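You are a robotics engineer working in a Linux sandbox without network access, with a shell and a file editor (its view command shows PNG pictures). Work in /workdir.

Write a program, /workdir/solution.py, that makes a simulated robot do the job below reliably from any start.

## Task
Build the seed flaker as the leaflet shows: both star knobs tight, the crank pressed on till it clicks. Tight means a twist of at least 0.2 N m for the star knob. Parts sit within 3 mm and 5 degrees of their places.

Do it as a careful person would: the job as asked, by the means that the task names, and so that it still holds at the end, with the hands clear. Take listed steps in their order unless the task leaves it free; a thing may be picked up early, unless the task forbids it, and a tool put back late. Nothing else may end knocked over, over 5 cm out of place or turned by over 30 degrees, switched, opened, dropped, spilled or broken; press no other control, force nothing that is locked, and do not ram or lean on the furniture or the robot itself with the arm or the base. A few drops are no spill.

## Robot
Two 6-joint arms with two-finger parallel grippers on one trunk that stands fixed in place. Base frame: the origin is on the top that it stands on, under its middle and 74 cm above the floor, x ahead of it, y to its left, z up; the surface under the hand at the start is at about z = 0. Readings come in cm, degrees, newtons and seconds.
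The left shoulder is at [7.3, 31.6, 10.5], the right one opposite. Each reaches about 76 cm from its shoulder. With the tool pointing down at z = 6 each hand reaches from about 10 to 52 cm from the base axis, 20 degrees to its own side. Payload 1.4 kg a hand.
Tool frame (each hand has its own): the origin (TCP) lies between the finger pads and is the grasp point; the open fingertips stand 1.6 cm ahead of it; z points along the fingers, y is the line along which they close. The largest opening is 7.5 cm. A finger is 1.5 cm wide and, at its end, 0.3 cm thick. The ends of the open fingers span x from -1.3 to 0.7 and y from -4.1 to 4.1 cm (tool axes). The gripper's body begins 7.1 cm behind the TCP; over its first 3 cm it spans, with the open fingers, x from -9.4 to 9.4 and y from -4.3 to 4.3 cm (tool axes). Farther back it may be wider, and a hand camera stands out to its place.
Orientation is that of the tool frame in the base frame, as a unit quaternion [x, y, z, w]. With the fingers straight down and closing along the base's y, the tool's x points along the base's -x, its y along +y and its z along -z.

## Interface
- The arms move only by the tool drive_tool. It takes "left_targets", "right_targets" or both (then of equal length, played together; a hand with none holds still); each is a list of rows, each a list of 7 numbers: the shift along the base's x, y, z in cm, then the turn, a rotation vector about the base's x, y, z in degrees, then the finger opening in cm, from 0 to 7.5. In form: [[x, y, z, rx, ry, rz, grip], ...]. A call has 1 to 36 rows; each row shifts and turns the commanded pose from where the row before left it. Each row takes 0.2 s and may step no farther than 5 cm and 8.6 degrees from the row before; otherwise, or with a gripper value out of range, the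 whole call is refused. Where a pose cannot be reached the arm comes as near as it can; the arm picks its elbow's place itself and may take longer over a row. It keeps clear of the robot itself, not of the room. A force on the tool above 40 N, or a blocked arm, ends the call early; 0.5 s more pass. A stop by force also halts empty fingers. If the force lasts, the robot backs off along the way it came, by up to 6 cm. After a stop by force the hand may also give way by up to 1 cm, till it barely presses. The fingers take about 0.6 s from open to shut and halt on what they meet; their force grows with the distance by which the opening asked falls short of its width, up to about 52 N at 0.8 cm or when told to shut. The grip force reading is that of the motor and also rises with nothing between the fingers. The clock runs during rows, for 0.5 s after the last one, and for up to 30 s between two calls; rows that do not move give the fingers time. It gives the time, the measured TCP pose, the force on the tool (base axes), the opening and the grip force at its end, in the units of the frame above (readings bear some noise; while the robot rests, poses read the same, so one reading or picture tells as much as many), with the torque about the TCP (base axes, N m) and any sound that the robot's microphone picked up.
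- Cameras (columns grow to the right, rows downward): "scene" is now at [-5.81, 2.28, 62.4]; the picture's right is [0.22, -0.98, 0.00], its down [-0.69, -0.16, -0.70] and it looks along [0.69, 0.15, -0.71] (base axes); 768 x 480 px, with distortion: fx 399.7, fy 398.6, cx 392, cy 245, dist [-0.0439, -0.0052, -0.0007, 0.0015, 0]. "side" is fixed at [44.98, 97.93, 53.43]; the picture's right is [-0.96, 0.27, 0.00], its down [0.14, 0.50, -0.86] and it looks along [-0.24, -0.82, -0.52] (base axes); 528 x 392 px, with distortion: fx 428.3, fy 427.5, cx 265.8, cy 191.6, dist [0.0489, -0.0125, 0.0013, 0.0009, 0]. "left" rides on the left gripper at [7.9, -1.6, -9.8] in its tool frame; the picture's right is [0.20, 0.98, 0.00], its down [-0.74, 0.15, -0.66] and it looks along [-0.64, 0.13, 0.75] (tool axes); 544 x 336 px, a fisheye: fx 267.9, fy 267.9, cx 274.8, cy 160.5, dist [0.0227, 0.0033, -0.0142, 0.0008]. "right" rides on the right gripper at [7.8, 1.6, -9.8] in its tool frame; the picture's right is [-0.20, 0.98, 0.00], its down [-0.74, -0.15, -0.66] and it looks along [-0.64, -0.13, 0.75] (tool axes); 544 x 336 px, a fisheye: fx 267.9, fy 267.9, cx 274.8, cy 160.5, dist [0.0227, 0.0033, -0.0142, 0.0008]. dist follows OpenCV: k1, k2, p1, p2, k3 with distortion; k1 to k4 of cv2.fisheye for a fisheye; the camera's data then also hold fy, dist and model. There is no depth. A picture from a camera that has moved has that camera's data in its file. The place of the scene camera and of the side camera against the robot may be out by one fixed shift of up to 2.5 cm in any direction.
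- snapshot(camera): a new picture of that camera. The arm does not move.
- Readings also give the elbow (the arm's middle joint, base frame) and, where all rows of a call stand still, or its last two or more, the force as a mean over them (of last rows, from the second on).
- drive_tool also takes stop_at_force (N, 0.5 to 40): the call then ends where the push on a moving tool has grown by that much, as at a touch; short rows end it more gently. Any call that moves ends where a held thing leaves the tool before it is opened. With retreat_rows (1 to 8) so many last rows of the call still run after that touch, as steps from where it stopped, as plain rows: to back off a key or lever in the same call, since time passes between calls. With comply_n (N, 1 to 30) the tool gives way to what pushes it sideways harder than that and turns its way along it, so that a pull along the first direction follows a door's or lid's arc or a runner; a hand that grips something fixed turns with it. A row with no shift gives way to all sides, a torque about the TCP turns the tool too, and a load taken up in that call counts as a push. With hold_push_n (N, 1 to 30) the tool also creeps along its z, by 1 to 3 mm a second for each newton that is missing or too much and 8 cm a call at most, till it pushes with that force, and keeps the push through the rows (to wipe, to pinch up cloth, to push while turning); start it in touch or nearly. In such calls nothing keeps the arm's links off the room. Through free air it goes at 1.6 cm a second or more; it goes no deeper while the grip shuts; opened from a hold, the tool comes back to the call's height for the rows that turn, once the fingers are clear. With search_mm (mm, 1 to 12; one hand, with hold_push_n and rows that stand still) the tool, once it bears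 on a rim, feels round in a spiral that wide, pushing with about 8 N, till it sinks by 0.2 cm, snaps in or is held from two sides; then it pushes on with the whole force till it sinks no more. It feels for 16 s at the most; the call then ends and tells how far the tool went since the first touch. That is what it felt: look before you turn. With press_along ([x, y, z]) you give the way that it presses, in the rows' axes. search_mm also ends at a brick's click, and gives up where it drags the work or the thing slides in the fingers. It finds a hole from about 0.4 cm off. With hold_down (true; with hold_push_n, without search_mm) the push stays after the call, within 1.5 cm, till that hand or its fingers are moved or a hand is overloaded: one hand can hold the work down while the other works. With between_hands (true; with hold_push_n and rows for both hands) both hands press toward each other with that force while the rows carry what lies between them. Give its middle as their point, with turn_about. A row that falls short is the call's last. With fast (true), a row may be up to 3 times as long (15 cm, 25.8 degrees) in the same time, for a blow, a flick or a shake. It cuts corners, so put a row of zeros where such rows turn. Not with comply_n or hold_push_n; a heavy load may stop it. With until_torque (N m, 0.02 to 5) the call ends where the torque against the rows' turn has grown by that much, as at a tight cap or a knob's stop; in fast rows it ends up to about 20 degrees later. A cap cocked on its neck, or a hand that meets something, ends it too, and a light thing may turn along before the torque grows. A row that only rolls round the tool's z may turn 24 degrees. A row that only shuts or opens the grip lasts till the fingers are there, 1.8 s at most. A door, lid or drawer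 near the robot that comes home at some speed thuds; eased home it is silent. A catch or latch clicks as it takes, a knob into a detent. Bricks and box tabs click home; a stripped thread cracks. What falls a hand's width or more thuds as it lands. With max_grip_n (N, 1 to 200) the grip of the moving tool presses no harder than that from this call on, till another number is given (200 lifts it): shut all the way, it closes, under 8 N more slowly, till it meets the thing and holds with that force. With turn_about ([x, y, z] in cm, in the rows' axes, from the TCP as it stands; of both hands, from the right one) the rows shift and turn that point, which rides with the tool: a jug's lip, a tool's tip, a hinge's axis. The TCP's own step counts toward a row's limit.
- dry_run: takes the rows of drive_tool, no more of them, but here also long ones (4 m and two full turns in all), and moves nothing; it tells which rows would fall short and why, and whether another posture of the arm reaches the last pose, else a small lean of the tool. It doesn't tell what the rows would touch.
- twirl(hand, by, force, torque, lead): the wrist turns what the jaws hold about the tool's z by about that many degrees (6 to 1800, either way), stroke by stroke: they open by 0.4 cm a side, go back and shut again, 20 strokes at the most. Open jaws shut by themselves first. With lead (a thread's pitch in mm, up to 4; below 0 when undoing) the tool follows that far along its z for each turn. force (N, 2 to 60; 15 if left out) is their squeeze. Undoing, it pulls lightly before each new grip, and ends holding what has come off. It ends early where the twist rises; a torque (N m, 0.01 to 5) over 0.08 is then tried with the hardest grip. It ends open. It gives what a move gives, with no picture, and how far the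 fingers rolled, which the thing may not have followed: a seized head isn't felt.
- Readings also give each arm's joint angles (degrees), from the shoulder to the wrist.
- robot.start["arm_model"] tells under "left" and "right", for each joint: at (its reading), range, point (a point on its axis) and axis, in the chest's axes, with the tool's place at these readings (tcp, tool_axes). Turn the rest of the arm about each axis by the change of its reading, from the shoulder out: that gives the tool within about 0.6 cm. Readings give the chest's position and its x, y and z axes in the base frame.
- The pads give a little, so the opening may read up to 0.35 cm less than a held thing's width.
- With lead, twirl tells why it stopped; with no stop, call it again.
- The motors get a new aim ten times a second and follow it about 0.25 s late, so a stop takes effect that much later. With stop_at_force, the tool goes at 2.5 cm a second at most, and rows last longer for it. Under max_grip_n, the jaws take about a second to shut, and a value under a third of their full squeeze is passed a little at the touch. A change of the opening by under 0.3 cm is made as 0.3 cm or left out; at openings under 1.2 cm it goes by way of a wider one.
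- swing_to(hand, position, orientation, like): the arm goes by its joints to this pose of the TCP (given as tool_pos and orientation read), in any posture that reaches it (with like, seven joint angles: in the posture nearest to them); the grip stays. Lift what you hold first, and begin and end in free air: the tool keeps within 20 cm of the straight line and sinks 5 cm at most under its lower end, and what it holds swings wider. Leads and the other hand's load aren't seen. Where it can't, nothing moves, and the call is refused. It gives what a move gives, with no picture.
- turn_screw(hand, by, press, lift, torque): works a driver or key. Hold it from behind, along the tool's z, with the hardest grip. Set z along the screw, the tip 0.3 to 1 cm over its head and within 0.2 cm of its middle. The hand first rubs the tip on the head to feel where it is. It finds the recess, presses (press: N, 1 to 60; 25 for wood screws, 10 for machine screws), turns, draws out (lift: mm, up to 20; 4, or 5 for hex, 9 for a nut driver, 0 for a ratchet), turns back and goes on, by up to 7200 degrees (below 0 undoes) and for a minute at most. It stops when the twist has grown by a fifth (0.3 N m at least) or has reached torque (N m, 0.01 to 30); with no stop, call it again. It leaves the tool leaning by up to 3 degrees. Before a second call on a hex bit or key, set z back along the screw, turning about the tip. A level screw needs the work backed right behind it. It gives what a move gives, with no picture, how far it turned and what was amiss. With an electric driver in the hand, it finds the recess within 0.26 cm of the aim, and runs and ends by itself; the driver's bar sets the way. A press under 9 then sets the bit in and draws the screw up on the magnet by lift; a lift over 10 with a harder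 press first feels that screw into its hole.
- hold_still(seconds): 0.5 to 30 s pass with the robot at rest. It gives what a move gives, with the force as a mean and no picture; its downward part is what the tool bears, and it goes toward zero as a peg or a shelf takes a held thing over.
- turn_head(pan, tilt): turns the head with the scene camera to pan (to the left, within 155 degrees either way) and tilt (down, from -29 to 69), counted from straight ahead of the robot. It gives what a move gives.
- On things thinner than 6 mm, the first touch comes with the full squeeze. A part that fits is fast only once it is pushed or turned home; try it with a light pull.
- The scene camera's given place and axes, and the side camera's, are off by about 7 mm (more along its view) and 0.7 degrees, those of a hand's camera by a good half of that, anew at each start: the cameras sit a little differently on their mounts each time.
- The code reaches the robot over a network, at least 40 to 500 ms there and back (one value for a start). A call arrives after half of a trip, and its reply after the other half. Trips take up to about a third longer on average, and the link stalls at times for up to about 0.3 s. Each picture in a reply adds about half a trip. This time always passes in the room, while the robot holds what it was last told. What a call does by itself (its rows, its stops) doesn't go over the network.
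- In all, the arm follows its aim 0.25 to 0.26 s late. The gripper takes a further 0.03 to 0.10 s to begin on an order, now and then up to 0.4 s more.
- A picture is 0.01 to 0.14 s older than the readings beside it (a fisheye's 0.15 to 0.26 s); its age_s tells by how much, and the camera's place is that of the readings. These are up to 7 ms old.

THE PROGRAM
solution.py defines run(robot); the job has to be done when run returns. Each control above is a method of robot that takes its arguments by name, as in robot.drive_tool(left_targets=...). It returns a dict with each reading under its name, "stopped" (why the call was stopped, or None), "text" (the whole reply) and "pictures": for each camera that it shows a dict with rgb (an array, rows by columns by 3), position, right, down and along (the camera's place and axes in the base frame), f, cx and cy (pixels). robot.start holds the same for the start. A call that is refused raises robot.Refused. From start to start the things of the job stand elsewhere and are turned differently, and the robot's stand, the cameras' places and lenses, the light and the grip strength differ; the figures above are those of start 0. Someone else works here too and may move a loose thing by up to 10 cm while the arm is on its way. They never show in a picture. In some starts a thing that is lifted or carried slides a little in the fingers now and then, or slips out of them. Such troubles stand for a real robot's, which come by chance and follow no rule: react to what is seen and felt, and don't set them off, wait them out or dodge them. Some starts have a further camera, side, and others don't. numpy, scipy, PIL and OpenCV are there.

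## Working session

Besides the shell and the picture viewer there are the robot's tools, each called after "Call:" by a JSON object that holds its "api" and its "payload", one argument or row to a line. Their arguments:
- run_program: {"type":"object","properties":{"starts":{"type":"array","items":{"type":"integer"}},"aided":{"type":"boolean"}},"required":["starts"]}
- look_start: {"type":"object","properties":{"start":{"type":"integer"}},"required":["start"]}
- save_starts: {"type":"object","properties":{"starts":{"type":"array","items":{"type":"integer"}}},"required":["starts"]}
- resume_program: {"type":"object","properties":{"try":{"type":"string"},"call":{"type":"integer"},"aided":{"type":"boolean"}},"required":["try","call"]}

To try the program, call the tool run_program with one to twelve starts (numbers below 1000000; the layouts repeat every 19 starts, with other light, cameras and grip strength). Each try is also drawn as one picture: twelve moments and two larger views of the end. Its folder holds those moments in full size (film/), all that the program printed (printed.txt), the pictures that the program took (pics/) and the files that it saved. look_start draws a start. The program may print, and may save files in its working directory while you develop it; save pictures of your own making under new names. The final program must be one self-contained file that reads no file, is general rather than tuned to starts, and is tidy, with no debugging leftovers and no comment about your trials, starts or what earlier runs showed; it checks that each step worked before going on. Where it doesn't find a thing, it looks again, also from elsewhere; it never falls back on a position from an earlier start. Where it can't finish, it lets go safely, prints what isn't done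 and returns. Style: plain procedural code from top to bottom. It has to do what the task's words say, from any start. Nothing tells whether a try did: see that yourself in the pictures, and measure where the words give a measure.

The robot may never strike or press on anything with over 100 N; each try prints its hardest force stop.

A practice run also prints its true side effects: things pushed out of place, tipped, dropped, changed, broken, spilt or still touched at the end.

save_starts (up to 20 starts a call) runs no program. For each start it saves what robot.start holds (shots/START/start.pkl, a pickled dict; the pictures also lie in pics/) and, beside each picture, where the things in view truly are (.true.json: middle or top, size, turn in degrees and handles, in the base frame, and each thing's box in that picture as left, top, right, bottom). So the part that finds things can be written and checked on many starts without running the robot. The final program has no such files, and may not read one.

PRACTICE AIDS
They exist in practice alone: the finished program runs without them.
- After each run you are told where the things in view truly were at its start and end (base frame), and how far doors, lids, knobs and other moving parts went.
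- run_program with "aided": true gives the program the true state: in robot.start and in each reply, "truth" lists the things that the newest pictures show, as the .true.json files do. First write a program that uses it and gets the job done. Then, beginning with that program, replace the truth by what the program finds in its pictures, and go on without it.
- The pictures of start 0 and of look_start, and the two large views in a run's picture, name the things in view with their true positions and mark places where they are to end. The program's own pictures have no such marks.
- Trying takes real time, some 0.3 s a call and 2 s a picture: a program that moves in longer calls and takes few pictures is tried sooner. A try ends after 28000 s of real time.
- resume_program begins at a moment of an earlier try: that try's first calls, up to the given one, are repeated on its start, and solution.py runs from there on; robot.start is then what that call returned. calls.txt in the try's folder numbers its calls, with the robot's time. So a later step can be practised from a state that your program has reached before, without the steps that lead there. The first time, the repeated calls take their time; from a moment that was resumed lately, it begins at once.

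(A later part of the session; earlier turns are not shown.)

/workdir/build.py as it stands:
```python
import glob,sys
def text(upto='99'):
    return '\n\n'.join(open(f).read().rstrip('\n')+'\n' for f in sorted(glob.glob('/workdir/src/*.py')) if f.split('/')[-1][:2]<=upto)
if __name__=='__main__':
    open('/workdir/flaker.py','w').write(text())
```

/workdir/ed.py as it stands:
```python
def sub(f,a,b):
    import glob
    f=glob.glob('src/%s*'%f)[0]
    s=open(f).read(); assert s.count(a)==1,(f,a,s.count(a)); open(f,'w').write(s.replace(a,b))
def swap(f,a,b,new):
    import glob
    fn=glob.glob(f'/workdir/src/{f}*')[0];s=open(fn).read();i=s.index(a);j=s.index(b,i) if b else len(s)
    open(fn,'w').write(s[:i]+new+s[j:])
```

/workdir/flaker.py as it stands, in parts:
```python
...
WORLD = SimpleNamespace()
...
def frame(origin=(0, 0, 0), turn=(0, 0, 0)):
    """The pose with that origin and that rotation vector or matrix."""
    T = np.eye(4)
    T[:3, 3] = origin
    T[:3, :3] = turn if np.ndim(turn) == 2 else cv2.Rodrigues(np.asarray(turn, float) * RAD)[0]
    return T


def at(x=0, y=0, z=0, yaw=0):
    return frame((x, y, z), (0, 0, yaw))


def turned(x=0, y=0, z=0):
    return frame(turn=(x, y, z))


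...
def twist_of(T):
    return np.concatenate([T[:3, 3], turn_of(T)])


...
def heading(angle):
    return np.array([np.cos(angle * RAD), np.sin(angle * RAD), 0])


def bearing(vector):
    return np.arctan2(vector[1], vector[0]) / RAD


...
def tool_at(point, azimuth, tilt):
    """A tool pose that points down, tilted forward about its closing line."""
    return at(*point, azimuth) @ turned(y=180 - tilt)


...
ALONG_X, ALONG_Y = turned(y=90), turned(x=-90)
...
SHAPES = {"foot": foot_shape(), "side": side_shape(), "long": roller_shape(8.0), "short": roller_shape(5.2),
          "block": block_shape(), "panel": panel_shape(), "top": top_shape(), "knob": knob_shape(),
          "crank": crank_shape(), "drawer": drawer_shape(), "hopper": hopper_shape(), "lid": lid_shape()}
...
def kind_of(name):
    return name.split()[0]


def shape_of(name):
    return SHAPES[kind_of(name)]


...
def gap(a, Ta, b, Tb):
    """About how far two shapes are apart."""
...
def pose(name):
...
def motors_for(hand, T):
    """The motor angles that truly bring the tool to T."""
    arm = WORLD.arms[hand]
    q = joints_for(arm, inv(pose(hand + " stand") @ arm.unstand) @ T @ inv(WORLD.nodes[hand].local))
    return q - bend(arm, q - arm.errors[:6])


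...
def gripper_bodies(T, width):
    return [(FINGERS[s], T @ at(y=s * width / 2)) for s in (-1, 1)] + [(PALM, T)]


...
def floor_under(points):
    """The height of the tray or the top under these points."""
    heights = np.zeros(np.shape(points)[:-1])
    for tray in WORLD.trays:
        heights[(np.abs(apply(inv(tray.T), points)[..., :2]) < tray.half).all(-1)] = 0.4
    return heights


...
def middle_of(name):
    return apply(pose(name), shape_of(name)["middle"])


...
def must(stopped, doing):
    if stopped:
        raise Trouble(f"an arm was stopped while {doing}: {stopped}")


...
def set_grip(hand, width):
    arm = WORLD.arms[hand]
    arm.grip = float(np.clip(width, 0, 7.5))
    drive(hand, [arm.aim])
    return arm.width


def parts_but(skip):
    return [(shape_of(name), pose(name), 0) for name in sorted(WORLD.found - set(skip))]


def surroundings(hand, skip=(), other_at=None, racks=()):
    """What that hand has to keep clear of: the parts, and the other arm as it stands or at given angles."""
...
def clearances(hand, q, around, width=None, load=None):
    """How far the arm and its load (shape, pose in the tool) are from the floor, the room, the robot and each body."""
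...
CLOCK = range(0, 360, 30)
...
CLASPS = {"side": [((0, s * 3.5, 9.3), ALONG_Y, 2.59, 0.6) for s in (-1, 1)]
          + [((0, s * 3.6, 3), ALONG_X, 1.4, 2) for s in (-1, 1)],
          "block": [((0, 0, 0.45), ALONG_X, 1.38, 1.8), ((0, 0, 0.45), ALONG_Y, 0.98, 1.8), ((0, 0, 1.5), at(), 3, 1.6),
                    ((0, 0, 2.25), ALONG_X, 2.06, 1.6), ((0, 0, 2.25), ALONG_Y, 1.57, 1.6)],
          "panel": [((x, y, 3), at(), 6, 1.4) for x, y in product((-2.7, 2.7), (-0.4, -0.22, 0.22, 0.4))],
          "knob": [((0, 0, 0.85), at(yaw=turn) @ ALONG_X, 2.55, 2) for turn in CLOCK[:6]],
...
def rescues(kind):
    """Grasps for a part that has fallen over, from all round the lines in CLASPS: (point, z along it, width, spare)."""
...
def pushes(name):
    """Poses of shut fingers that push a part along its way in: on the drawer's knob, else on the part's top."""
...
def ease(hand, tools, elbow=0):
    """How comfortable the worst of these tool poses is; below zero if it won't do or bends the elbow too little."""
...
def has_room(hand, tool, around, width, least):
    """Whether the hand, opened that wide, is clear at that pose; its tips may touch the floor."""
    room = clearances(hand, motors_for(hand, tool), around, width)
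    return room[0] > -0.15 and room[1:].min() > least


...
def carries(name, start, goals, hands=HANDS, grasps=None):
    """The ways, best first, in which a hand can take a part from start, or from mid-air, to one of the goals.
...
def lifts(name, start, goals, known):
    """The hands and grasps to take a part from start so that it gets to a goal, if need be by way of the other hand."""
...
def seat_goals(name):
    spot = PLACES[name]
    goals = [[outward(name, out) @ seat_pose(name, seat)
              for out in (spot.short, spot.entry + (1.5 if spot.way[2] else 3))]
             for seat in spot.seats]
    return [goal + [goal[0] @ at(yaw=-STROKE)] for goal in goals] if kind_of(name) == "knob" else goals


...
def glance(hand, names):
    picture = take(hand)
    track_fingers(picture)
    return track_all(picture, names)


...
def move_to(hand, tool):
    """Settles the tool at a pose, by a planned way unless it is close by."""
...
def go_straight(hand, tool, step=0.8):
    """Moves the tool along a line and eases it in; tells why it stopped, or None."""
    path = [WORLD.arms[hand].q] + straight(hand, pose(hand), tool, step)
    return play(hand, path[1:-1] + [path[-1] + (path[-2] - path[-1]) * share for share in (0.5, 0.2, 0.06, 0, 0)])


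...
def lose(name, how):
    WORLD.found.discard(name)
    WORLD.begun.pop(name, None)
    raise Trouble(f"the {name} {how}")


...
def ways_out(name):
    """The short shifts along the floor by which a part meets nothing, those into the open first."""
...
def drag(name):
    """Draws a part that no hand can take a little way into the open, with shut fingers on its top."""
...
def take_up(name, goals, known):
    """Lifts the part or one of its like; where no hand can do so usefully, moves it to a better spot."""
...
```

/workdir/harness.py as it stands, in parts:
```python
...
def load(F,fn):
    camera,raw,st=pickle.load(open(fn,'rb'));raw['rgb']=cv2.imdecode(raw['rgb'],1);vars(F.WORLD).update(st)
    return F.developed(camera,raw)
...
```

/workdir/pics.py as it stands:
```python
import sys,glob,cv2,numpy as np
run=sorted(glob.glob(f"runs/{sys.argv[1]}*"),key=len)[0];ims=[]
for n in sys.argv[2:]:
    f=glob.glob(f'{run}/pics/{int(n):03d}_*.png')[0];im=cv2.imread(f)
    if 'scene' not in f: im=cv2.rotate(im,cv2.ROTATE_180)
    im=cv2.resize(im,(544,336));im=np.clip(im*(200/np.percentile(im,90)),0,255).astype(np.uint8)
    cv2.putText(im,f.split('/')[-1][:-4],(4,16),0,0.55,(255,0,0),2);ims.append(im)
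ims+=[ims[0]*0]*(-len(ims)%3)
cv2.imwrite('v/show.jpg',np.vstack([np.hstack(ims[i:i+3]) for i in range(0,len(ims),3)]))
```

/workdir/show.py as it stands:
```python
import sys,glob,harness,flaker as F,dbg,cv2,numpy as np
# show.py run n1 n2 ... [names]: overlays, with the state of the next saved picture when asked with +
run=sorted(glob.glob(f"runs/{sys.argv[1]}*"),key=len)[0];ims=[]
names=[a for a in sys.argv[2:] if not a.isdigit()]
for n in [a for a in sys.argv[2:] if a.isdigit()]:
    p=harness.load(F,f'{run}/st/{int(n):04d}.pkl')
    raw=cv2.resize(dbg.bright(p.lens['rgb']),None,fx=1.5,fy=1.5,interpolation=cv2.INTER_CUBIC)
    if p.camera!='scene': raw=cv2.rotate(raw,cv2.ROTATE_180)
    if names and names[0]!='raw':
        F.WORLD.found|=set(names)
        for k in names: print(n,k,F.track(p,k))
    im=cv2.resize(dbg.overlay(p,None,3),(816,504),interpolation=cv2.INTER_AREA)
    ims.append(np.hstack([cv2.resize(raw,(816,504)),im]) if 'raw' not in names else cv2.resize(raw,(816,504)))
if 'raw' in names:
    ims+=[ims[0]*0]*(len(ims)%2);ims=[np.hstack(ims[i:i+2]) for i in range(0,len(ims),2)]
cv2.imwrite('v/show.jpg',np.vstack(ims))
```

Call:
{"api": "resume_program", "payload": {
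  "try": "052_start71",
  "call": 236
}}

```text
start 71: the program ran to its end; ended at 679 s after 15 calls; force stops 0; side effects: none; picture: runs/055_start71/film.png
truly, at the start (base frame, cm): flaker foot middle [41.1, 25.5, 1.3], turned 19.0 degrees; flaker side middle [44.5, 50.5, 7.0], turned -90.0 degrees; guard panel middle [42.0, 60.2, 3.4], turned -90.0 degrees; bearing block middle [33.0, 49.0, 1.9], turned -90.0 degrees; bearing block middle [27.0, 49.0, 1.9], turned -90.0 degrees; flaker side middle [44.5, 44.0, 7.0], turned 90.0 degrees; guard panel middle [47.5, 60.2, 3.4], turned -90.0 degrees; bearing block middle [33.0, 43.2, 1.9], turned -90.0 degrees; bearing block middle [27.0, 43.2, 1.9], turned -90.0 degrees; long roller middle [26.5, 0.6, 2.0], turned 0.0 degrees; short roller middle [33.2, 2.0, 2.0], turned 0.0 degrees; flaker top middle [30.5, 59.5, 1.9], turned -90.0 degrees; seed hopper middle [50.0, -18.1, 4.0], turned -48.0 degrees; hopper lid middle [34.8, -17.0, 2.1], turned -90.0 degrees; flake drawer middle [44.4, -6.0, 2.2], turned -90.0 degrees; star knob middle [26.0, -12.5, 1.2], turned -90.0 degrees
truly, at the end (base frame, cm): flaker foot middle [33.5, 24.1, 1.3], turned -58.0 degrees; flaker side middle [31.4, 27.6, 7.6], turned -58.0 degrees; guard panel middle [42.0, 60.2, 3.4], turned -90.0 degrees; bearing block middle [40.4, 43.4, 1.2], turned -44.0 degrees; bearing block middle [30.0, 26.7, 10.9], turned -58.0 degrees; flaker side middle [35.6, 20.7, 7.6], turned 122.0 degrees; guard panel middle [47.5, 60.2, 3.4], turned -90.0 degrees; bearing block middle [32.8, 28.5, 10.9], turned -59.0 degrees; bearing block middle [37.1, 21.5, 10.9], turned -58.0 degrees; long roller middle [32.8, 22.1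, 9.0], turned 32.0 degrees; short roller middle [34.9, 25.1, 9.0], turned -148.0 degrees; flaker top middle [30.5, 59.5, 1.9], turned -90.0 degrees; seed hopper middle [50.0, -18.1, 4.0], turned -48.0 degrees; hopper lid middle [34.8, -17.0, 2.1], turned -90.0 degrees; flake drawer middle [44.4, -6.0, 2.2], turned -90.0 degrees; star knob middle [26.0, -12.5, 1.2], turned -90.0 degrees
[40.88 43.63  1.19]
[-0.2, 0.0, -1.3]
```

```bash
cd /workdir; python3 - <<'E'
from ed import sub,swap
swap('80','def drag(name):','def take_up(name','''def nudge(name):
    """Pushes a part that no hand can take a little way into the open, with shut fingers."""
    middle = middle_of(name)
    low = (*middle[:2], floor_under(middle[None])[0] + 0.3)
    for way, hand, tilt in product(ways_out(name), HANDS, (5, 20)):
        tool = tool_at(low, bearing(middle - WORLD.arms[hand].points[0]), tilt) @ at(z=-1.55)
        while min(gap(*finger, shape_of(name), pose(name)) for finger in gripper_bodies(tool, 0)[:2]) < 0.5:
            tool = frame(-0.05 * way) @ tool
        tools, hold = [at(z=4) @ tool, tool, frame(way) @ tool], inv(pose(name)) @ tool
        if ease(hand, tools) > 0 and all(has_room(hand, T, surroundings(hand, skip, [], WORLD.racks), 0, 0.3)
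                                         for T, skip in zip(tools, ([], [], [name]))):
            set_grip(hand, 0)
            move_to(hand, tools[0])
            if glance(hand, [name])[name]:
                move_to(hand, at(z=3) @ pose(name) @ hold)
                for by in (at(), frame(way), frame(0.9 * way + 4 * UP)):
                    must(go_straight(hand, by @ pose(name) @ hold, 0.5), f"pushing the {name} into the open")
            return


''')
sub('80','        drag(name)','        nudge(name)')
E
./rs 053_start71/ck_slide_foot.pkl "[(WORLD.seats.__setitem__(n,PLACES[n].seats[0]),set_node(n,'foot',PLACES[n].seats[0],(.05,.05,.05,.3,.3,.5))) for n in ORDER[:7]];WORLD.arms['left'].grip=4;glance('left',site_parts('block 3'));set_resting('block 4',at(38,44,.4),RESTING);WORLD.found.discard('block 4');look_for('block 4');print(middle_of('block 4'),ways_out('block 4'));nudge('block 4');take('left')"
python3 pics.py 052_start75 153 155 158 170 176 182 203 205 207 210 212 214; sed -n '165,186p' runs/052_start75/calls.txt | tr '\n' ';'
```

```text
165 545.9 s drive_tool;166 554.8 s drive_tool;167 557.0 s drive_tool;168 557.5 s snapshot;169 562.9 s drive_tool;170 563.4 s snapshot;171 570.5 s drive_tool;172 571.0 s snapshot;173 605.4 s drive_tool;174 605.9 s snapshot;175 614.8 s drive_tool;176 615.3 s snapshot;177 622.4 s drive_tool;178 622.8 s snapshot;179 627.2 s drive_tool;180 627.7 s snapshot;181 665.2 s drive_tool;182 668.4 s drive_tool;183 676.4 s drive_tool;184 684.7 s drive_tool;185 689.7 s drive_tool;186 690.2 s snapshot;
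```

Call:
{"api": "resume_program", "payload": {
  "try": "052_start71",
  "call": 236
}}

```text
start 71: the program ran to its end; ended at 683 s after 18 calls; force stops 0; side effects: none; picture: runs/056_start71/film.png
truly, at the start (base frame, cm): flaker foot middle [41.1, 25.5, 1.3], turned 19.0 degrees; flaker side middle [44.5, 50.5, 7.0], turned -90.0 degrees; guard panel middle [42.0, 60.2, 3.4], turned -90.0 degrees; bearing block middle [33.0, 49.0, 1.9], turned -90.0 degrees; bearing block middle [27.0, 49.0, 1.9], turned -90.0 degrees; flaker side middle [44.5, 44.0, 7.0], turned 90.0 degrees; guard panel middle [47.5, 60.2, 3.4], turned -90.0 degrees; bearing block middle [33.0, 43.2, 1.9], turned -90.0 degrees; bearing block middle [27.0, 43.2, 1.9], turned -90.0 degrees; long roller middle [26.5, 0.6, 2.0], turned 0.0 degrees; short roller middle [33.2, 2.0, 2.0], turned 0.0 degrees; flaker top middle [30.5, 59.5, 1.9], turned -90.0 degrees; seed hopper middle [50.0, -18.1, 4.0], turned -48.0 degrees; hopper lid middle [34.8, -17.0, 2.1], turned -90.0 degrees; flake drawer middle [44.4, -6.0, 2.2], turned -90.0 degrees; star knob middle [26.0, -12.5, 1.2], turned -90.0 degrees
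truly, at the end (base frame, cm): flaker foot middle [33.5, 24.1, 1.3], turned -58.0 degrees; flaker side middle [31.4, 27.6, 7.6], turned -58.0 degrees; guard panel middle [41.5, 61.0, 3.4], turned -91.0 degrees; bearing block middle [40.1, 44.3, 1.2], turned -46.0 degrees; bearing block middle [30.0, 26.7, 10.9], turned -58.0 degrees; flaker side middle [35.6, 20.7, 7.6], turned 122.0 degrees; guard panel middle [47.0, 60.9, 3.4], turned -91.0 degrees; bearing block middle [32.8, 28.5, 10.9], turned -59.0 degrees; bearing block middle [37.1, 21.5, 10.9], turned -58.0 degrees; long roller middle [32.8, 22.1, 9.0], turned 32.0 degrees; short roller middle [34.9, 25.1, 9.0], turned -148.0 degrees; flaker top middle [30.0, 60.3, 1.9], turned -91.0 degrees; seed hopper middle [50.0, -18.1, 4.0], turned -48.0 degrees; hopper lid middle [34.8, -17.0, 2.1], turned -90.0 degrees; flake drawer middle [44.4, -6.0, 2.2], turned -90.0 degrees; star knob middle [26.0, -12.5, 1.2], turned -90.0 degrees
[40.79 43.62  1.18] [array([-3.46, -2.  ,  0.  ]), array([-4.,  0.,  0.]), array([-3.46,  2.  ,  0.  ]), array([-2.  ,  3.46,  0.  ]), array([4., 0., 0.]), array([2.  , 3.46, 0.  ])]
```

View /workdir/v/show.jpg

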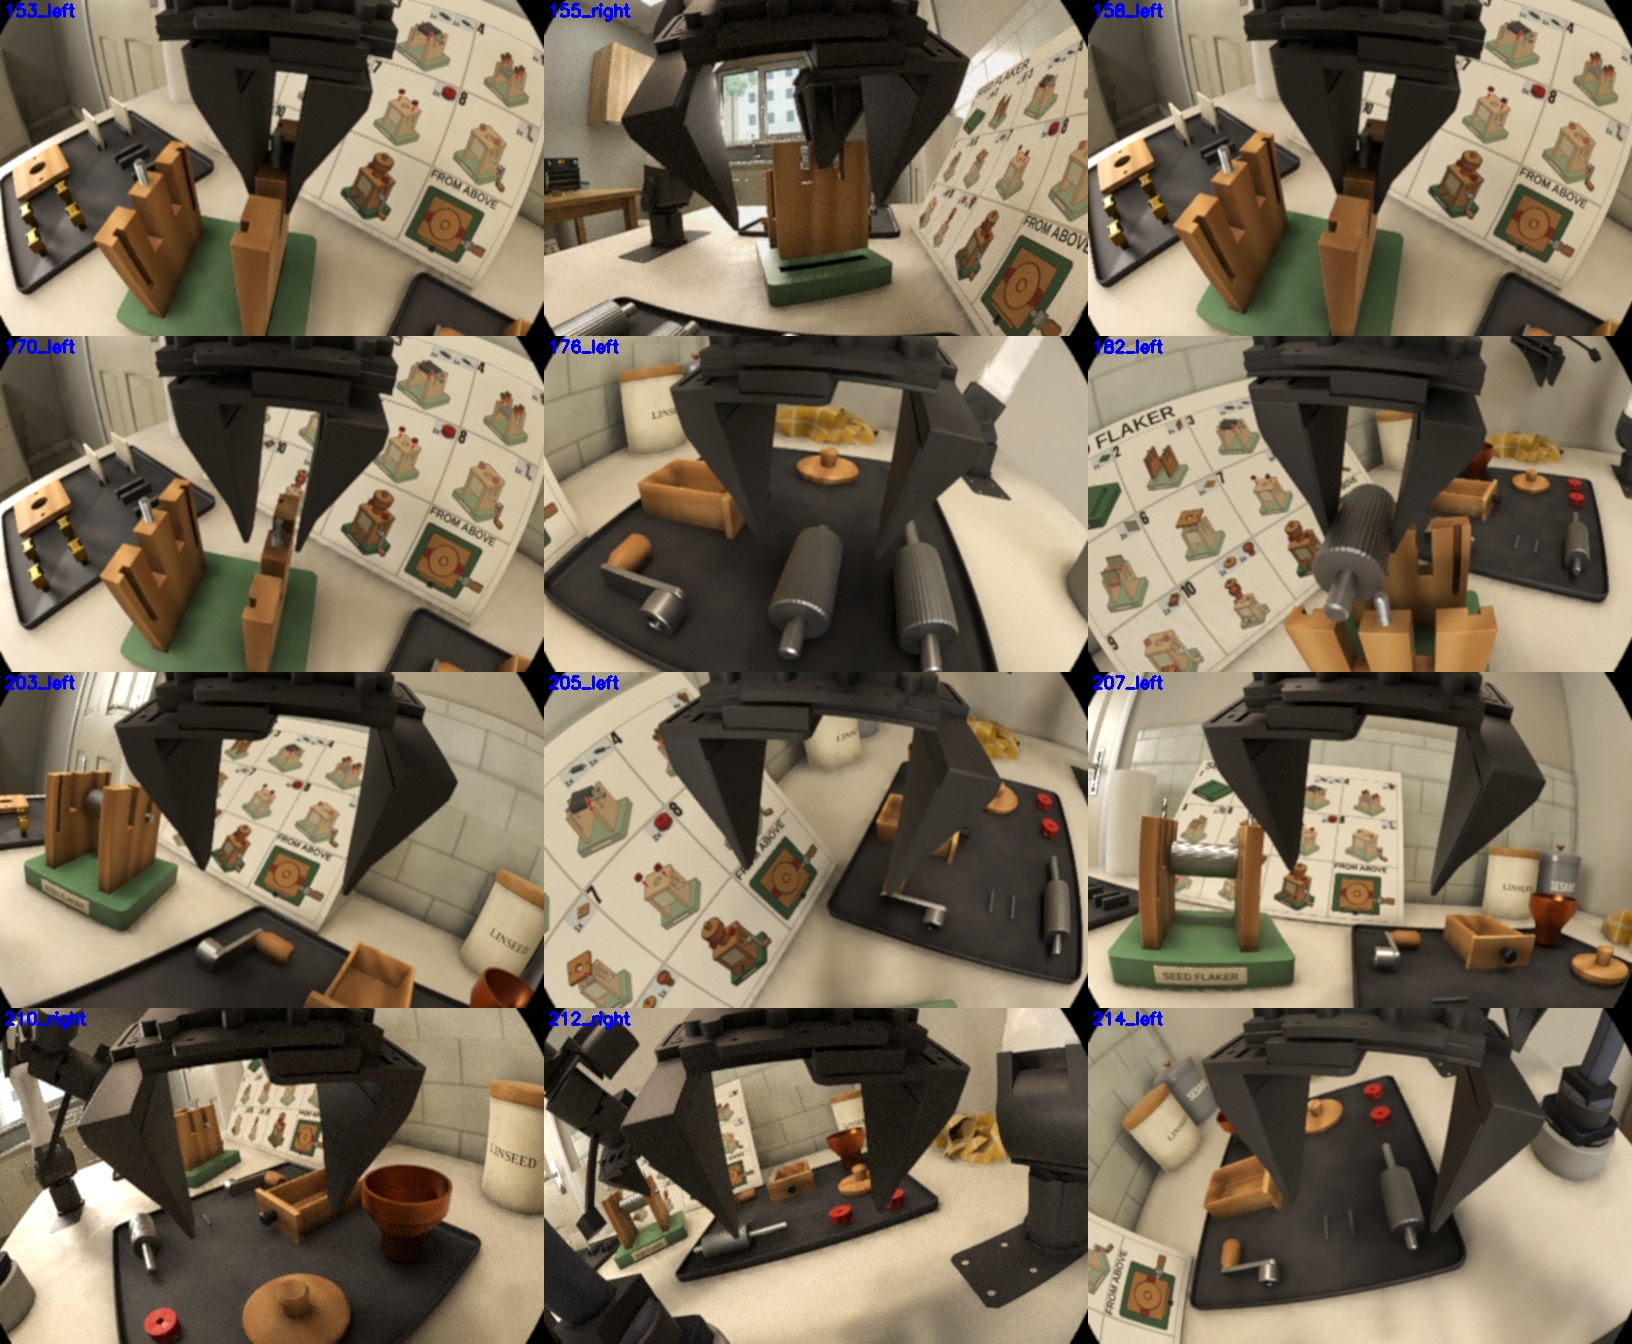

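```bash
cd /workdir; grep -v "^[0-9]*     \|pic " runs/056_start71/log.txt | cut -c1-150 | tail -14; python3 show.py 056_start71 $(ls runs/056_start71/st | tail -2 | sed 's/.pkl//'); python3 - <<'E'
import harness,flaker as F,glob
p=harness.load(F,sorted(glob.glob('runs/056_start71/st/*'))[-1])
print([(t.T[:2,3],t.half) for t in F.WORLD.trays],[F.twist_of(r[1]) for r in F.WORLD.racks[:2]])
E
```

```text
8 arrived 0.3
9 look for block 4 [40.49 43.37  0.  ] 4 4.9648455934858085 [ 39.72  42.57   1.18  41.49 101.01 100.94]
9 look for block 4 [40.49 43.37  0.  ] 4 5.378759102384791 [ 39.73  42.57   1.17  40.48 100.7  100.48]
9 look for block 4 [40.49 43.37  0.  ] 33 5.282732624170073 [ 39.73  42.56   1.15  40.83 100.33 101.06]
9 look for block 4 [40.49 43.37  0.  ] 4 4.9627384391197165 [ 39.73  42.56   1.18  41.5  100.96 100.9 ]
10 drive_tool {'left_targets': 1} t=662 ([41.06, 40.49, 7.53], [1.3, 0.6, 0.3], 0.0)  
11 drive_tool {'left_targets': 36} t=670 ([42.55, 42.25, 6.41], [0.9, -0.2, 0.8], 0.0)  
12 drive_tool {'left_targets': 1} t=671 ([42.54, 42.25, 6.4], [0.3, -0.2, 1.2], 0.0)  
12 arrived 0.1
13 saw {'block 4': True}
14 drive_tool {'left_targets': 9} t=674 ([42.7, 42.21, 5.42], [0.2, 0.8, 1.2], 0.0)  
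15 drive_tool {'left_targets': 10} t=676 ([42.63, 42.21, 2.66], [-0.8, 0.4, 2.2], 0.0)  
16 drive_tool {'left_targets': 13} t=680 ([40.54, 43.4, 2.87], [5.5, -2.3, 1.2], 0.0)  
17 drive_tool {'left_targets': 12} t=683 ([39.29, 44.15, 6.1], [-0.1, 0.5, -1.3], 0.0)  
[(array([37.25, 53.25]), array([15.5, 14.3])), (array([37.  , -7.25]), array([15.5, 16.8]))] [array([44.16, 44.25,  0.4 ,  0.3 ,  0.77, 90.81]), array([ 44.27,  50.78,   0.47,  -0.07,   1.86, -89.08])]
```

View /workdir/v/show.jpg

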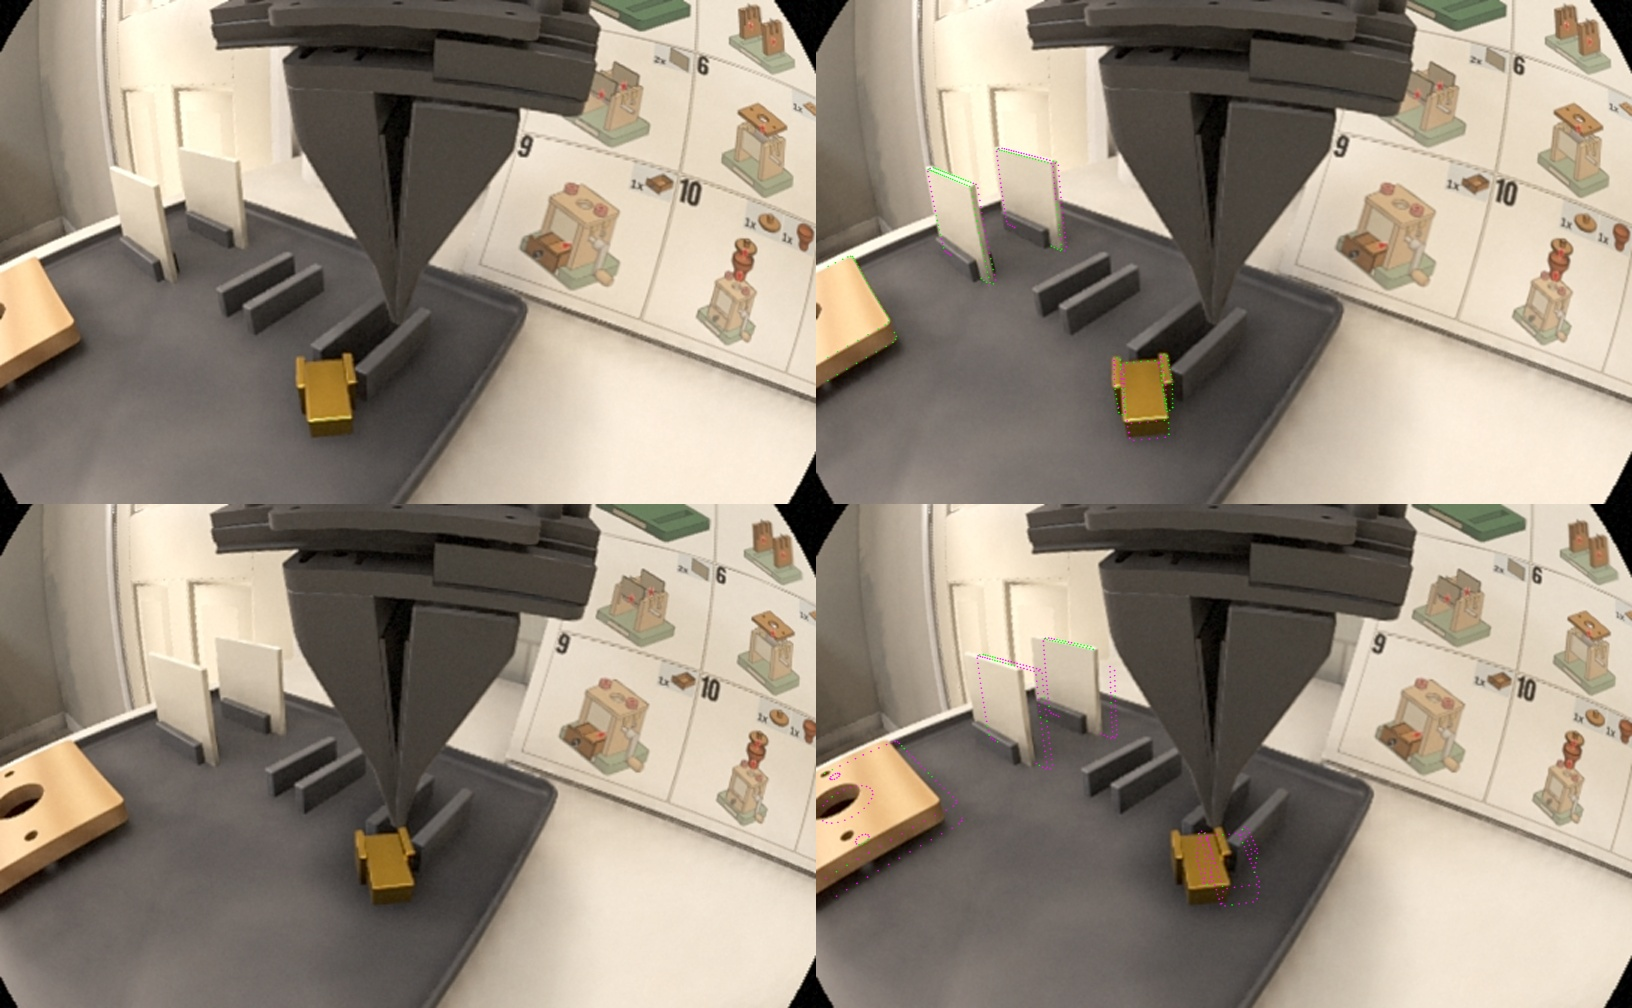

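```bash
cd /workdir; cat > t37.py <<'E'
import harness,flaker as F,glob,sys,time
from flaker import *
p=harness.load(F,sorted(glob.glob('runs/056_start71/st/*'))[-2]);name='block 4'
shape, others = shape_of(name), parts_but([name]) + WORLD.racks
middle = middle_of(name);hand='left'
for angle in CLOCK:
    way=4*heading(angle)
    poses = [frame(way * share) @ pose(name) for share in (0, 0.1,0.25, 0.5, 0.75, 1)]
    rooms = [min(gap(shape, T, *body[:2]) for body in others) for T in poses]
    out=[]
    for off,tilt,az in product((0,-.8,.8),(5,20),(0,)):
        low=(*(middle+heading(angle+90)*off)[:2],.7)
        tool = tool_at(low, bearing(middle - WORLD.arms[hand].points[0])+az, tilt) @ at(z=-1.55)
        while min(gap(*finger, shape_of(name), pose(name)) for finger in gripper_bodies(tool, 0)[:2]) < 0.5:
            tool = frame(-0.05 * way) @ tool
        ar=surroundings(hand,[name],[],WORLD.racks)
        out.append(min(clearances(hand,motors_for(hand,frame(way*s)@tool),ar,0)[1:].min() for s in (0,.25,.5,.75,1)))
    print(angle,np.round(rooms,2),np.round(out,2))
ar=surroundings(hand,[name],[],WORLD.racks);best={}
for g in rescues('block'):
    t=pose(name)@g.T
    if t[2,2]<-.55 and ease(hand,[t,at(z=5)@t])>0:
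        c=[clearances(hand,motors_for(hand,t),ar,g.width+s) for s in(g.spare,0)]
        if c[0][0]>-.15: best[g.width,g.spare]=max(best.get((g.width,g.spare),(-9,)),(min(c[0][1:].min()-.15,c[1][1:].min()),t[2,2]))
print(best)
E
python3 t37.py
```

```text
0 [-0.07 -0.18 -0.19 -0.18 -0.17 -0.19] [0.31 0.25 0.15 0.02 0.08 0.12]
30 [-0.07 -0.19 -0.2  -0.19 -0.19 -0.23] [ 0.21  0.29  0.02 -0.21  0.21  0.17]
60 [-0.07 -0.19 -0.19 -0.19 -0.19  0.  ] [ 0.05  0.15 -0.27 -0.22  0.2   0.3 ]
90 [-0.07 -0.19 -0.22 -0.12  0.32  0.4 ] [-0.06  0.02 -0.2  -0.1   0.12  0.18]
120 [-0.07 -0.07 -0.09  0.13  0.78  1.65] [-0.09  0.   -0.25 -0.27  0.07  0.15]
150 [-0.07  0.05  0.27  0.54  1.18  2.07] [-0.13 -0.15 -0.27 -0.25  0.05  0.16]
180 [-0.07 -0.05  0.31  1.04  1.8   2.51] [-0.27 -0.27  0.05  0.05 -0.23 -0.16]
210 [-0.07 -0.02 -0.05  0.58  1.49  2.45] [-0.27 -0.21 -0.27 -0.25 -0.26 -0.27]
240 [-0.07 -0.09 -0.17  0.45  1.3   1.81] [-0.19 -0.26 -0.02  0.07 -0.27 -0.27]
270 [-0.07 -0.18 -0.26  0.02  0.52  1.43] [ 0.03  0.02  0.1   0.22 -0.27 -0.16]
300 [-0.07 -0.18 -0.18 -0.25  0.12  0.94] [-0.26 -0.19  0.07  0.21 -0.18 -0.18]
330 [-0.07 -0.26 -0.18 -0.24 -0.23 -0.21] [-0.27 -0.24 -0.04  0.16 -0.27 -0.25]
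{(3, 1.6): (np.float64(-0.2771080538222309), np.float64(-0.8650207516365926)), (2.06, 1.6): (np.float64(-0.3613066295273989), np.float64(-0.9999979614787278)), (3, 0.9): (np.float64(-0.2618756609514842), np.float64(-0.9851540443691016)), (2.06, 0.9): (np.float64(-0.3291622762188816), np.float64(-0.9848460644447645))}
```

```bash
cd /workdir; python3 - <<'E'
from ed import sub,swap
swap('80','def ways_out(name):','def take_up(name','')
sub('80','''    if WORLD.mishaps > 1:
        nudge(name)
    lose(name, "lay where no hand could take it")''','''    lose(name, "lies where no hand can take it")''')
sub('70','''          "block": [((0, 0, 0.45), ALONG_X, 1.38, 1.8), ((0, 0, 0.45), ALONG_Y, 0.98, 1.8), ((0, 0, 1.5), at(), 3, 1.6),
                    ((0, 0, 2.25), ALONG_X, 2.06, 1.6), ((0, 0, 2.25), ALONG_Y, 1.57, 1.6)],
''','''          "block": [((0, 0, z), *line) for z in (0.45, 0.1) for line in ((ALONG_X, 1.38, 1.8), (ALONG_Y, 0.98, 1.8))]
          + [((0, 0, 1.5), at(), 3, 1.6), ((0, 0, 2.25), ALONG_X, 2.06, 1.6), ((0, 0, 2.25), ALONG_Y, 1.57, 1.6)],
'''.replace('*line','*across').replace('for line in','for across in').replace('''0.1) for across''','''0.1)
                    for across'''))
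sub('70','''    arounds, clear = {hand: surroundings(hand, [name], [], WORLD.racks) for hand in hands}, {}
''','''    arounds, clear = {hand: surroundings(hand, [name], [], WORLD.racks * (WORLD.mishaps < 3)) for hand in hands}, {}
''')
sub('70','''    The more often a step has gone wrong, the more the order is left to chance.
''','''    The more often a step has gone wrong, the more is left to chance: the order, and then the low racks too.
''')
E
python3 build.py; sed -i '/^for angle in CLOCK/,/print(angle/d' t37.py; cat >> t37.py <<'E'
t=time.time();G=seat_goals(name);o=next(lifts(name,pose(name),G,{}),None);print(o and (o[0],o[1].width,o[1].spare,twist_of(o[1].T)),time.time()-t)
E
python3 t37.py; ./rs 053_start71/ck_slide_foot.pkl "[(WORLD.seats.__setitem__(n,PLACES[n].seats[0]),set_node(n,'foot',PLACES[n].seats[0],(.05,.05,.05,.3,.3,.5))) for n in ORDER[:7]];WORLD.arms['left'].grip=4;glance('right',site_parts('block 3'));glance('left',site_parts('block 3'));set_resting('block 4',at(38,44,.4),RESTING);WORLD.found.discard('block 4');look_for('block 4');r.check('found');persist(install,'block 4');r.check('done')"
```

```text
{(1.38, 1.8): (np.float64(-0.3806299304478836), np.float64(-0.8659075444854288)), (3, 1.6): (np.float64(-0.2771080538222309), np.float64(-0.8650207516365926)), (2.06, 1.6): (np.float64(-0.3613066295273989), np.float64(-0.9999979614787278)), (3, 0.9): (np.float64(-0.2618756609514842), np.float64(-0.9851540443691016)), (2.06, 0.9): (np.float64(-0.3291622762188816), np.float64(-0.9848460644447645))}
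None 0.11784219741821289
```

```bash
cd /workdir; cat > t38.py <<'E'
import harness,flaker as F,glob,sys,time
from flaker import *
p=harness.load(F,sorted(glob.glob('runs/056_start71/st/*'))[-2]);name='block 4';hand='left'
print(pose(name).round(2))
for d in (0,.35):
  ar=surroundings(hand,[name],[],[(s,at(d,0)@T,0) for s,T,_ in WORLD.racks])
  for z in (.45,.1,-.15):
    for a,fl in product(range(0,360,10),(90,-90)):
        T=at(0,0,z)@ALONG_X@turned(z=a)@turned(x=fl)@at(z=-1);t=pose(name)@T
        if t[2,2]<-.55:
            e=ease(hand,[t,at(z=5)@t]);own=min(gap(*b,SHAPES['block'],at()) for b in gripper_bodies(T,1.38+.7))
            c=[clearances(hand,motors_for(hand,t),ar,1.38+s) for s in(1.8,.9,0)]
            if e>0 and own>0.05: print(d,z,t[:3,2].round(2),'e%.1f own%.2f floor%.2f'%(e,own,c[0][0]),np.round([x[1:].min() for x in c],2))
E
python3 t38.py
```

```text
[[-0.71 -0.    0.7  39.73]
 [ 0.7   0.    0.71 42.56]
 [-0.    1.    0.    1.18]
 [ 0.    0.    0.    1.  ]]
0 0.45 [ 0.54  0.54 -0.64] e8.6 own0.19 floor-1.29 [-2.06 -2.06 -2.06]
0 0.45 [ 0.45  0.46 -0.77] e8.6 own0.13 floor-0.07 [-1.09 -1.09 -1.09]
0 0.45 [ 0.35  0.35 -0.87] e8.6 own0.06 floor-0.03 [-0.21 -0.21 -0.21]
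0 0.1 [ 0.54  0.54 -0.64] e8.6 own0.31 floor-1.29 [-2.23 -2.23 -2.23]
0 0.1 [ 0.45  0.46 -0.77] e8.6 own0.21 floor-0.07 [-0.98 -0.98 -0.98]
0 0.1 [ 0.35  0.35 -0.87] e8.6 own0.20 floor-0.03 [-0.23 -0.23 -0.23]
0 0.1 [ 0.24  0.24 -0.94] e8.6 own0.11 floor0.02 [0.05 0.05 0.05]
0 -0.15 [ 0.54  0.54 -0.64] e8.7 own0.31 floor-1.29 [-2.23 -2.23 -2.23]
0 -0.15 [ 0.45  0.46 -0.77] e8.6 own0.31 floor-0.07 [-1.14 -1.14 -1.14]
0 -0.15 [ 0.35  0.35 -0.87] e8.6 own0.22 floor-0.03 [-0.25 -0.25 -0.25]
0 -0.15 [ 0.24  0.24 -0.94] e8.6 own0.20 floor0.02 [-0.01 -0.01 -0.01]
0 -0.15 [ 0.12  0.12 -0.98] e8.6 own0.09 floor0.10 [0.23 0.14 0.32]
0.35 0.45 [ 0.54  0.54 -0.64] e8.6 own0.19 floor-1.29 [-2.06 -2.06 -2.06]
0.35 0.45 [ 0.45  0.46 -0.77] e8.6 own0.13 floor-0.07 [-1.09 -1.09 -1.09]
0.35 0.45 [ 0.35  0.35 -0.87] e8.6 own0.06 floor-0.03 [-0.21 -0.21 -0.21]
0.35 0.1 [ 0.54  0.54 -0.64] e8.6 own0.31 floor-1.29 [-2.23 -2.23 -2.23]
0.35 0.1 [ 0.45  0.46 -0.77] e8.6 own0.21 floor-0.07 [-0.98 -0.98 -0.98]
0.35 0.1 [ 0.35  0.35 -0.87] e8.6 own0.20 floor-0.03 [-0.23 -0.23 -0.23]
0.35 0.1 [ 0.24  0.24 -0.94] e8.6 own0.11 floor0.02 [0.05 0.05 0.05]
0.35 -0.15 [ 0.54  0.54 -0.64] e8.7 own0.31 floor-1.29 [-2.23 -2.23 -2.23]
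0.35 -0.15 [ 0.45  0.46 -0.77] e8.6 own0.31 floor-0.07 [-1.14 -1.14 -1.14]
0.35 -0.15 [ 0.35  0.35 -0.87] e8.6 own0.22 floor-0.03 [-0.25 -0.25 -0.25]
0.35 -0.15 [ 0.24  0.24 -0.94] e8.6 own0.20 floor0.02 [-0.01 -0.01 -0.01]
0.35 -0.15 [ 0.12  0.12 -0.98] e8.6 own0.09 floor0.10 [0.22 0.22 0.52]
```

```bash
cd /workdir; python3 - <<'E'
from ed import sub,swap
swap('70','''          "block": [((0, 0, z), *across)''','''          "panel": [((x, y, 3)''','''          "block": [((0, 0, 0.45), ALONG_X, 1.38, 1.8), ((0, 0, 0.45), ALONG_Y, 0.98, 1.8), ((0, 0, 1.5), at(), 3, 1.6),
                    ((0, 0, 2.25), ALONG_X, 2.06, 1.6), ((0, 0, 2.25), ALONG_Y, 1.57, 1.6)],
''')
swap('70','def rescues(kind):','def pushes(name):','''def rescues(kind, cramped):
    """Grasps for a part that has fallen over, from all round the lines in CLASPS: (point, z along it, width, spare).

    For cramped places there are also those that open less, or hold with the edges of the pads.
    """
    manners = [(0, 9, 0)] + [(0, 1, 5), (0.75, 1, 7)] * cramped
    grasps = [SimpleNamespace(T=at(*point) @ axis @ turned(z=angle) @ turned(x=flip) @ at(aside, 0, -1),
                              width=width, spare=min(spare, most), cost=cost, final=False)
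              for (point, axis, width, spare), angle, flip, (aside, most, cost)
              in product(CLASPS.get(kind, []), range(0, 360, 10), (90, -90), manners)]
    return [grasp for grasp in grasps
            if all(gap(*body, SHAPES[kind], at()) > 0.18 for body in gripper_bodies(grasp.T, grasp.width + 0.7))]


''')
sub('70','''    options = list(carries(name, start, [[start]], grasps=rescues(kind_of(name)))) if start[2, 2] < 0.9 else []
''','''    grasps = rescues(kind_of(name), WORLD.mishaps > 1) if start[2, 2] < 0.9 else []
    options = list(carries(name, start, [[start]], grasps=grasps))
''')
sub('80','rescues(kind_of(name))):','rescues(kind_of(name), WORLD.mishaps > 1)):')
sub('80','passed or grasp.spare < 1 else','passed or grasp.spare < 1.1 and name != "foot" else')
sub('70','WORLD.racks * (WORLD.mishaps < 3)','WORLD.racks * (WORLD.mishaps < 4)')
E
sed -i 's/passed or grasp.spare < 1.1 and name != "foot" else/passed or grasp.spare < 1 else/' src/80*; sed -i 's/\[(0, 1, 5), (0.75, 1, 7)\]/[(0, 0.9, 5), (0.75, 0.9, 7)]/' src/70*
python3 build.py; cat > t37.py <<'E'
import harness,flaker as F,glob,sys,time
from flaker import *
p=harness.load(F,sorted(glob.glob('runs/056_start71/st/*'))[-2]);name='block 4'
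for m in (1,2,4):
    WORLD.mishaps=m;t=time.time();G=seat_goals(name);o=next(lifts(name,pose(name),G,{}),None);print(m,o and (o[0],o[1].width,o[1].spare,o[1].cost,(pose(name)@o[1].T)[:3,2]),time.time()-t)
    print([(g.width,g.spare,g.cost) for h,g,_ in carries(name,pose(name),[[pose(name)]],grasps=rescues('block',m>1))][:12])
E
python3 t37.py
```

```text
1 None 0.1799018383026123
[]
2 None 0.5455195903778076
[]
4 None 0.33224916458129883
[(2.06, 1.6, 0), (3, 1.6, 0), (2.06, 1.6, 0), (3, 1.6, 0), (3, 1.6, 0), (3, 1.6, 0), (3, 1.6, 0), (3, 1.6, 0), (2.06, 1.6, 0), (3, 1.6, 0), (3, 1.6, 0), (2.06, 1.6, 0)]
```

```bash
cd /workdir; cat > t38.py <<'E'
import harness,flaker as F,glob,sys,time
from flaker import *
p=harness.load(F,sorted(glob.glob('runs/056_start71/st/*'))[-2]);name='block 4';hand='left'
names=['floor','room','self']+sorted(WORLD.found-{name})+['rack%d'%i for i in range(7)]
ar=surroundings(hand,[name],[],WORLD.racks)
for aside in (.75,.9,1.05):
    for a,fl in product(range(0,360,10),(90,-90)):
        T=at(0,0,.45)@ALONG_X@turned(z=a)@turned(x=fl)@at(aside,0,-1);t=pose(name)@T
        if t[2,2]<-.85:
            e=ease(hand,[t,at(z=5)@t]);own=min(gap(*b,SHAPES['block'],at()) for b in gripper_bodies(T,1.38+.7))
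            c=[clearances(hand,motors_for(hand,t),ar,1.38+s) for s in(.9,0)]
            if e>0: print(aside,t[:3,2].round(2),'e%.1f own%.2f floor%.2f'%(e,own,c[0][0]),np.round([x[1:].min() for x in c],2),names[1+c[0][1:].argmin()])
E
python3 t38.py
```

```text
0.75 [ 0. -0. -1.] e8.6 own0.03 floor0.21 [0.06 0.22] rack0
0.75 [-0.12 -0.12 -0.98] e7.3 own0.04 floor0.45 [0.06 0.1 ] rack0
0.75 [ 0.35  0.35 -0.87] e8.6 own0.22 floor-0.41 [-0.21 -0.21] short roller
0.75 [ 0.24  0.24 -0.94] e8.6 own0.19 floor-0.23 [-0.03 -0.03] block 1
0.75 [ 0.12  0.12 -0.98] e8.6 own0.10 floor-0.02 [0.15 0.33] rack0
0.9 [ 0. -0. -1.] e8.6 own0.05 floor0.21 [0.1  0.26] rack0
0.9 [-0.12 -0.12 -0.98] e7.4 own0.04 floor0.48 [0.06 0.14] rack0
0.9 [ 0.35  0.35 -0.87] e8.7 own0.22 floor-0.48 [-0.21 -0.21] short roller
0.9 [ 0.24  0.24 -0.94] e8.6 own0.23 floor-0.28 [-0.06 -0.06] block 1
0.9 [ 0.12  0.12 -0.98] e8.6 own0.15 floor-0.05 [0.2  0.38] rack0
1.05 [ 0. -0. -1.] e8.6 own0.10 floor0.21 [0.14 0.31] rack0
1.05 [-0.12 -0.12 -0.98] e7.4 own0.04 floor0.51 [0.06 0.19] rack0
1.05 [ 0.35  0.35 -0.87] e8.7 own0.21 floor-0.56 [-0.21 -0.21] short roller
1.05 [ 0.24  0.24 -0.94] e8.7 own0.23 floor-0.33 [-0.09 -0.09] block 1
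1.05 [ 0.12  0.12 -0.98] e8.6 own0.19 floor-0.08 [0.24 0.42] rack0
```

```bash
cd /workdir; python3 - <<'E'
from ed import sub,swap
swap('70','    manners = [(0, 9, 0)]','def pushes(name):','''    grasps = []
    for aside, most, room, cost in [(0, 9, 0.18, 0)] + [(0, 0.9, 0.18, 5), (0.9, 0.9, 0.1, 7)] * cramped:
        for (point, axis, width, spare), angle, flip in product(CLASPS.get(kind, []), range(0, 360, 10), (90, -90)):
            T = at(*point) @ axis @ turned(z=angle) @ turned(x=flip) @ at(aside, 0, -1)
            if all(gap(*body, SHAPES[kind], at()) > room for body in gripper_bodies(T, width + 0.7)):
                grasps.append(SimpleNamespace(T=T, width=width, spare=min(spare, most), cost=cost, final=False))
    return grasps


''')
E
python3 build.py; python3 t37.py;  ./rs 053_start71/ck_slide_foot.pkl "[(WORLD.seats.__setitem__(n,PLACES[n].seats[0]),set_node(n,'foot',PLACES[n].seats[0],(.05,.05,.05,.3,.3,.5))) for n in ORDER[:7]];WORLD.arms['left'].grip=4;glance('right',site_parts('block 3'));glance('left',site_parts('block 3'));set_resting('block 4',at(38,44,.4),RESTING);WORLD.found.discard('block 4');look_for('block 4');r.check('found');persist(install,'block 4');r.check('done')"
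```

```text
1 None 0.16924715042114258
[]
2 None 0.5362167358398438
[(1.38, 0.9, 7)]
4 None 0.3357269763946533
[(3, 1.6, 0), (2.06, 1.6, 0), (3, 1.6, 0), (3, 1.6, 0), (3, 1.6, 0), (3, 1.6, 0), (2.06, 1.6, 0), (3, 1.6, 0), (2.06, 1.6, 0), (3, 1.6, 0), (3, 1.6, 0), (2.06, 1.6, 0)]
```

Call:
{"api": "resume_program", "payload": {
  "try": "052_start71",
  "call": 236
}}

```text
start 71: the program ran to its end; ended at 912 s after 89 calls; force stops 0; side effects: none; picture: runs/057_start71/film.png
truly, at the start (base frame, cm): flaker foot middle [41.1, 25.5, 1.3], turned 19.0 degrees; flaker side middle [44.5, 50.5, 7.0], turned -90.0 degrees; guard panel middle [42.0, 60.2, 3.4], turned -90.0 degrees; bearing block middle [33.0, 49.0, 1.9], turned -90.0 degrees; bearing block middle [27.0, 49.0, 1.9], turned -90.0 degrees; flaker side middle [44.5, 44.0, 7.0], turned 90.0 degrees; guard panel middle [47.5, 60.2, 3.4], turned -90.0 degrees; bearing block middle [33.0, 43.2, 1.9], turned -90.0 degrees; bearing block middle [27.0, 43.2, 1.9], turned -90.0 degrees; long roller middle [26.5, 0.6, 2.0], turned 0.0 degrees; short roller middle [33.2, 2.0, 2.0], turned 0.0 degrees; flaker top middle [30.5, 59.5, 1.9], turned -90.0 degrees; seed hopper middle [50.0, -18.1, 4.0], turned -48.0 degrees; hopper lid middle [34.8, -17.0, 2.1], turned -90.0 degrees; flake drawer middle [44.4, -6.0, 2.2], turned -90.0 degrees; star knob middle [26.0, -12.5, 1.2], turned -90.0 degrees
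truly, at the end (base frame, cm): flaker foot middle [33.5, 24.1, 1.3], turned -58.0 degrees; flaker side middle [31.4, 27.6, 7.6], turned -58.0 degrees; guard panel middle [42.0, 60.2, 3.4], turned -90.0 degrees; bearing block middle [34.2, 19.8, 10.9], turned 122.0 degrees; bearing block middle [30.0, 26.7, 10.9], turned -58.0 degrees; flaker side middle [35.6, 20.7, 7.6], turned 122.0 degrees; guard panel middle [47.5, 60.2, 3.4], turned -90.0 degrees; bearing block middle [32.8, 28.5, 10.9], turned -59.0 degrees; bearing block middle [37.1, 21.5, 10.9], turned -58.0 degrees; long roller middle [32.8, 22.1, 9.0], turned 32.0 degrees; short roller middle [34.9, 25.1, 9.0], turned -148.0 degrees; flaker top middle [30.5, 59.5, 1.9], turned -90.0 degrees; seed hopper middle [50.0, -18.1, 4.0], turned -48.0 degrees; hopper lid middle [34.8, -17.0, 2.1], turned -90.0 degrees; flake drawer middle [44.4, -6.0, 2.2], turned -90.0 degrees; star knob middle [26.0, -12.5, 1.2], turned -90.0 degrees
Trying again, as the block 4 lies where no hand can take it.
Trying again, as the block 4 lies where no hand can take it.
```

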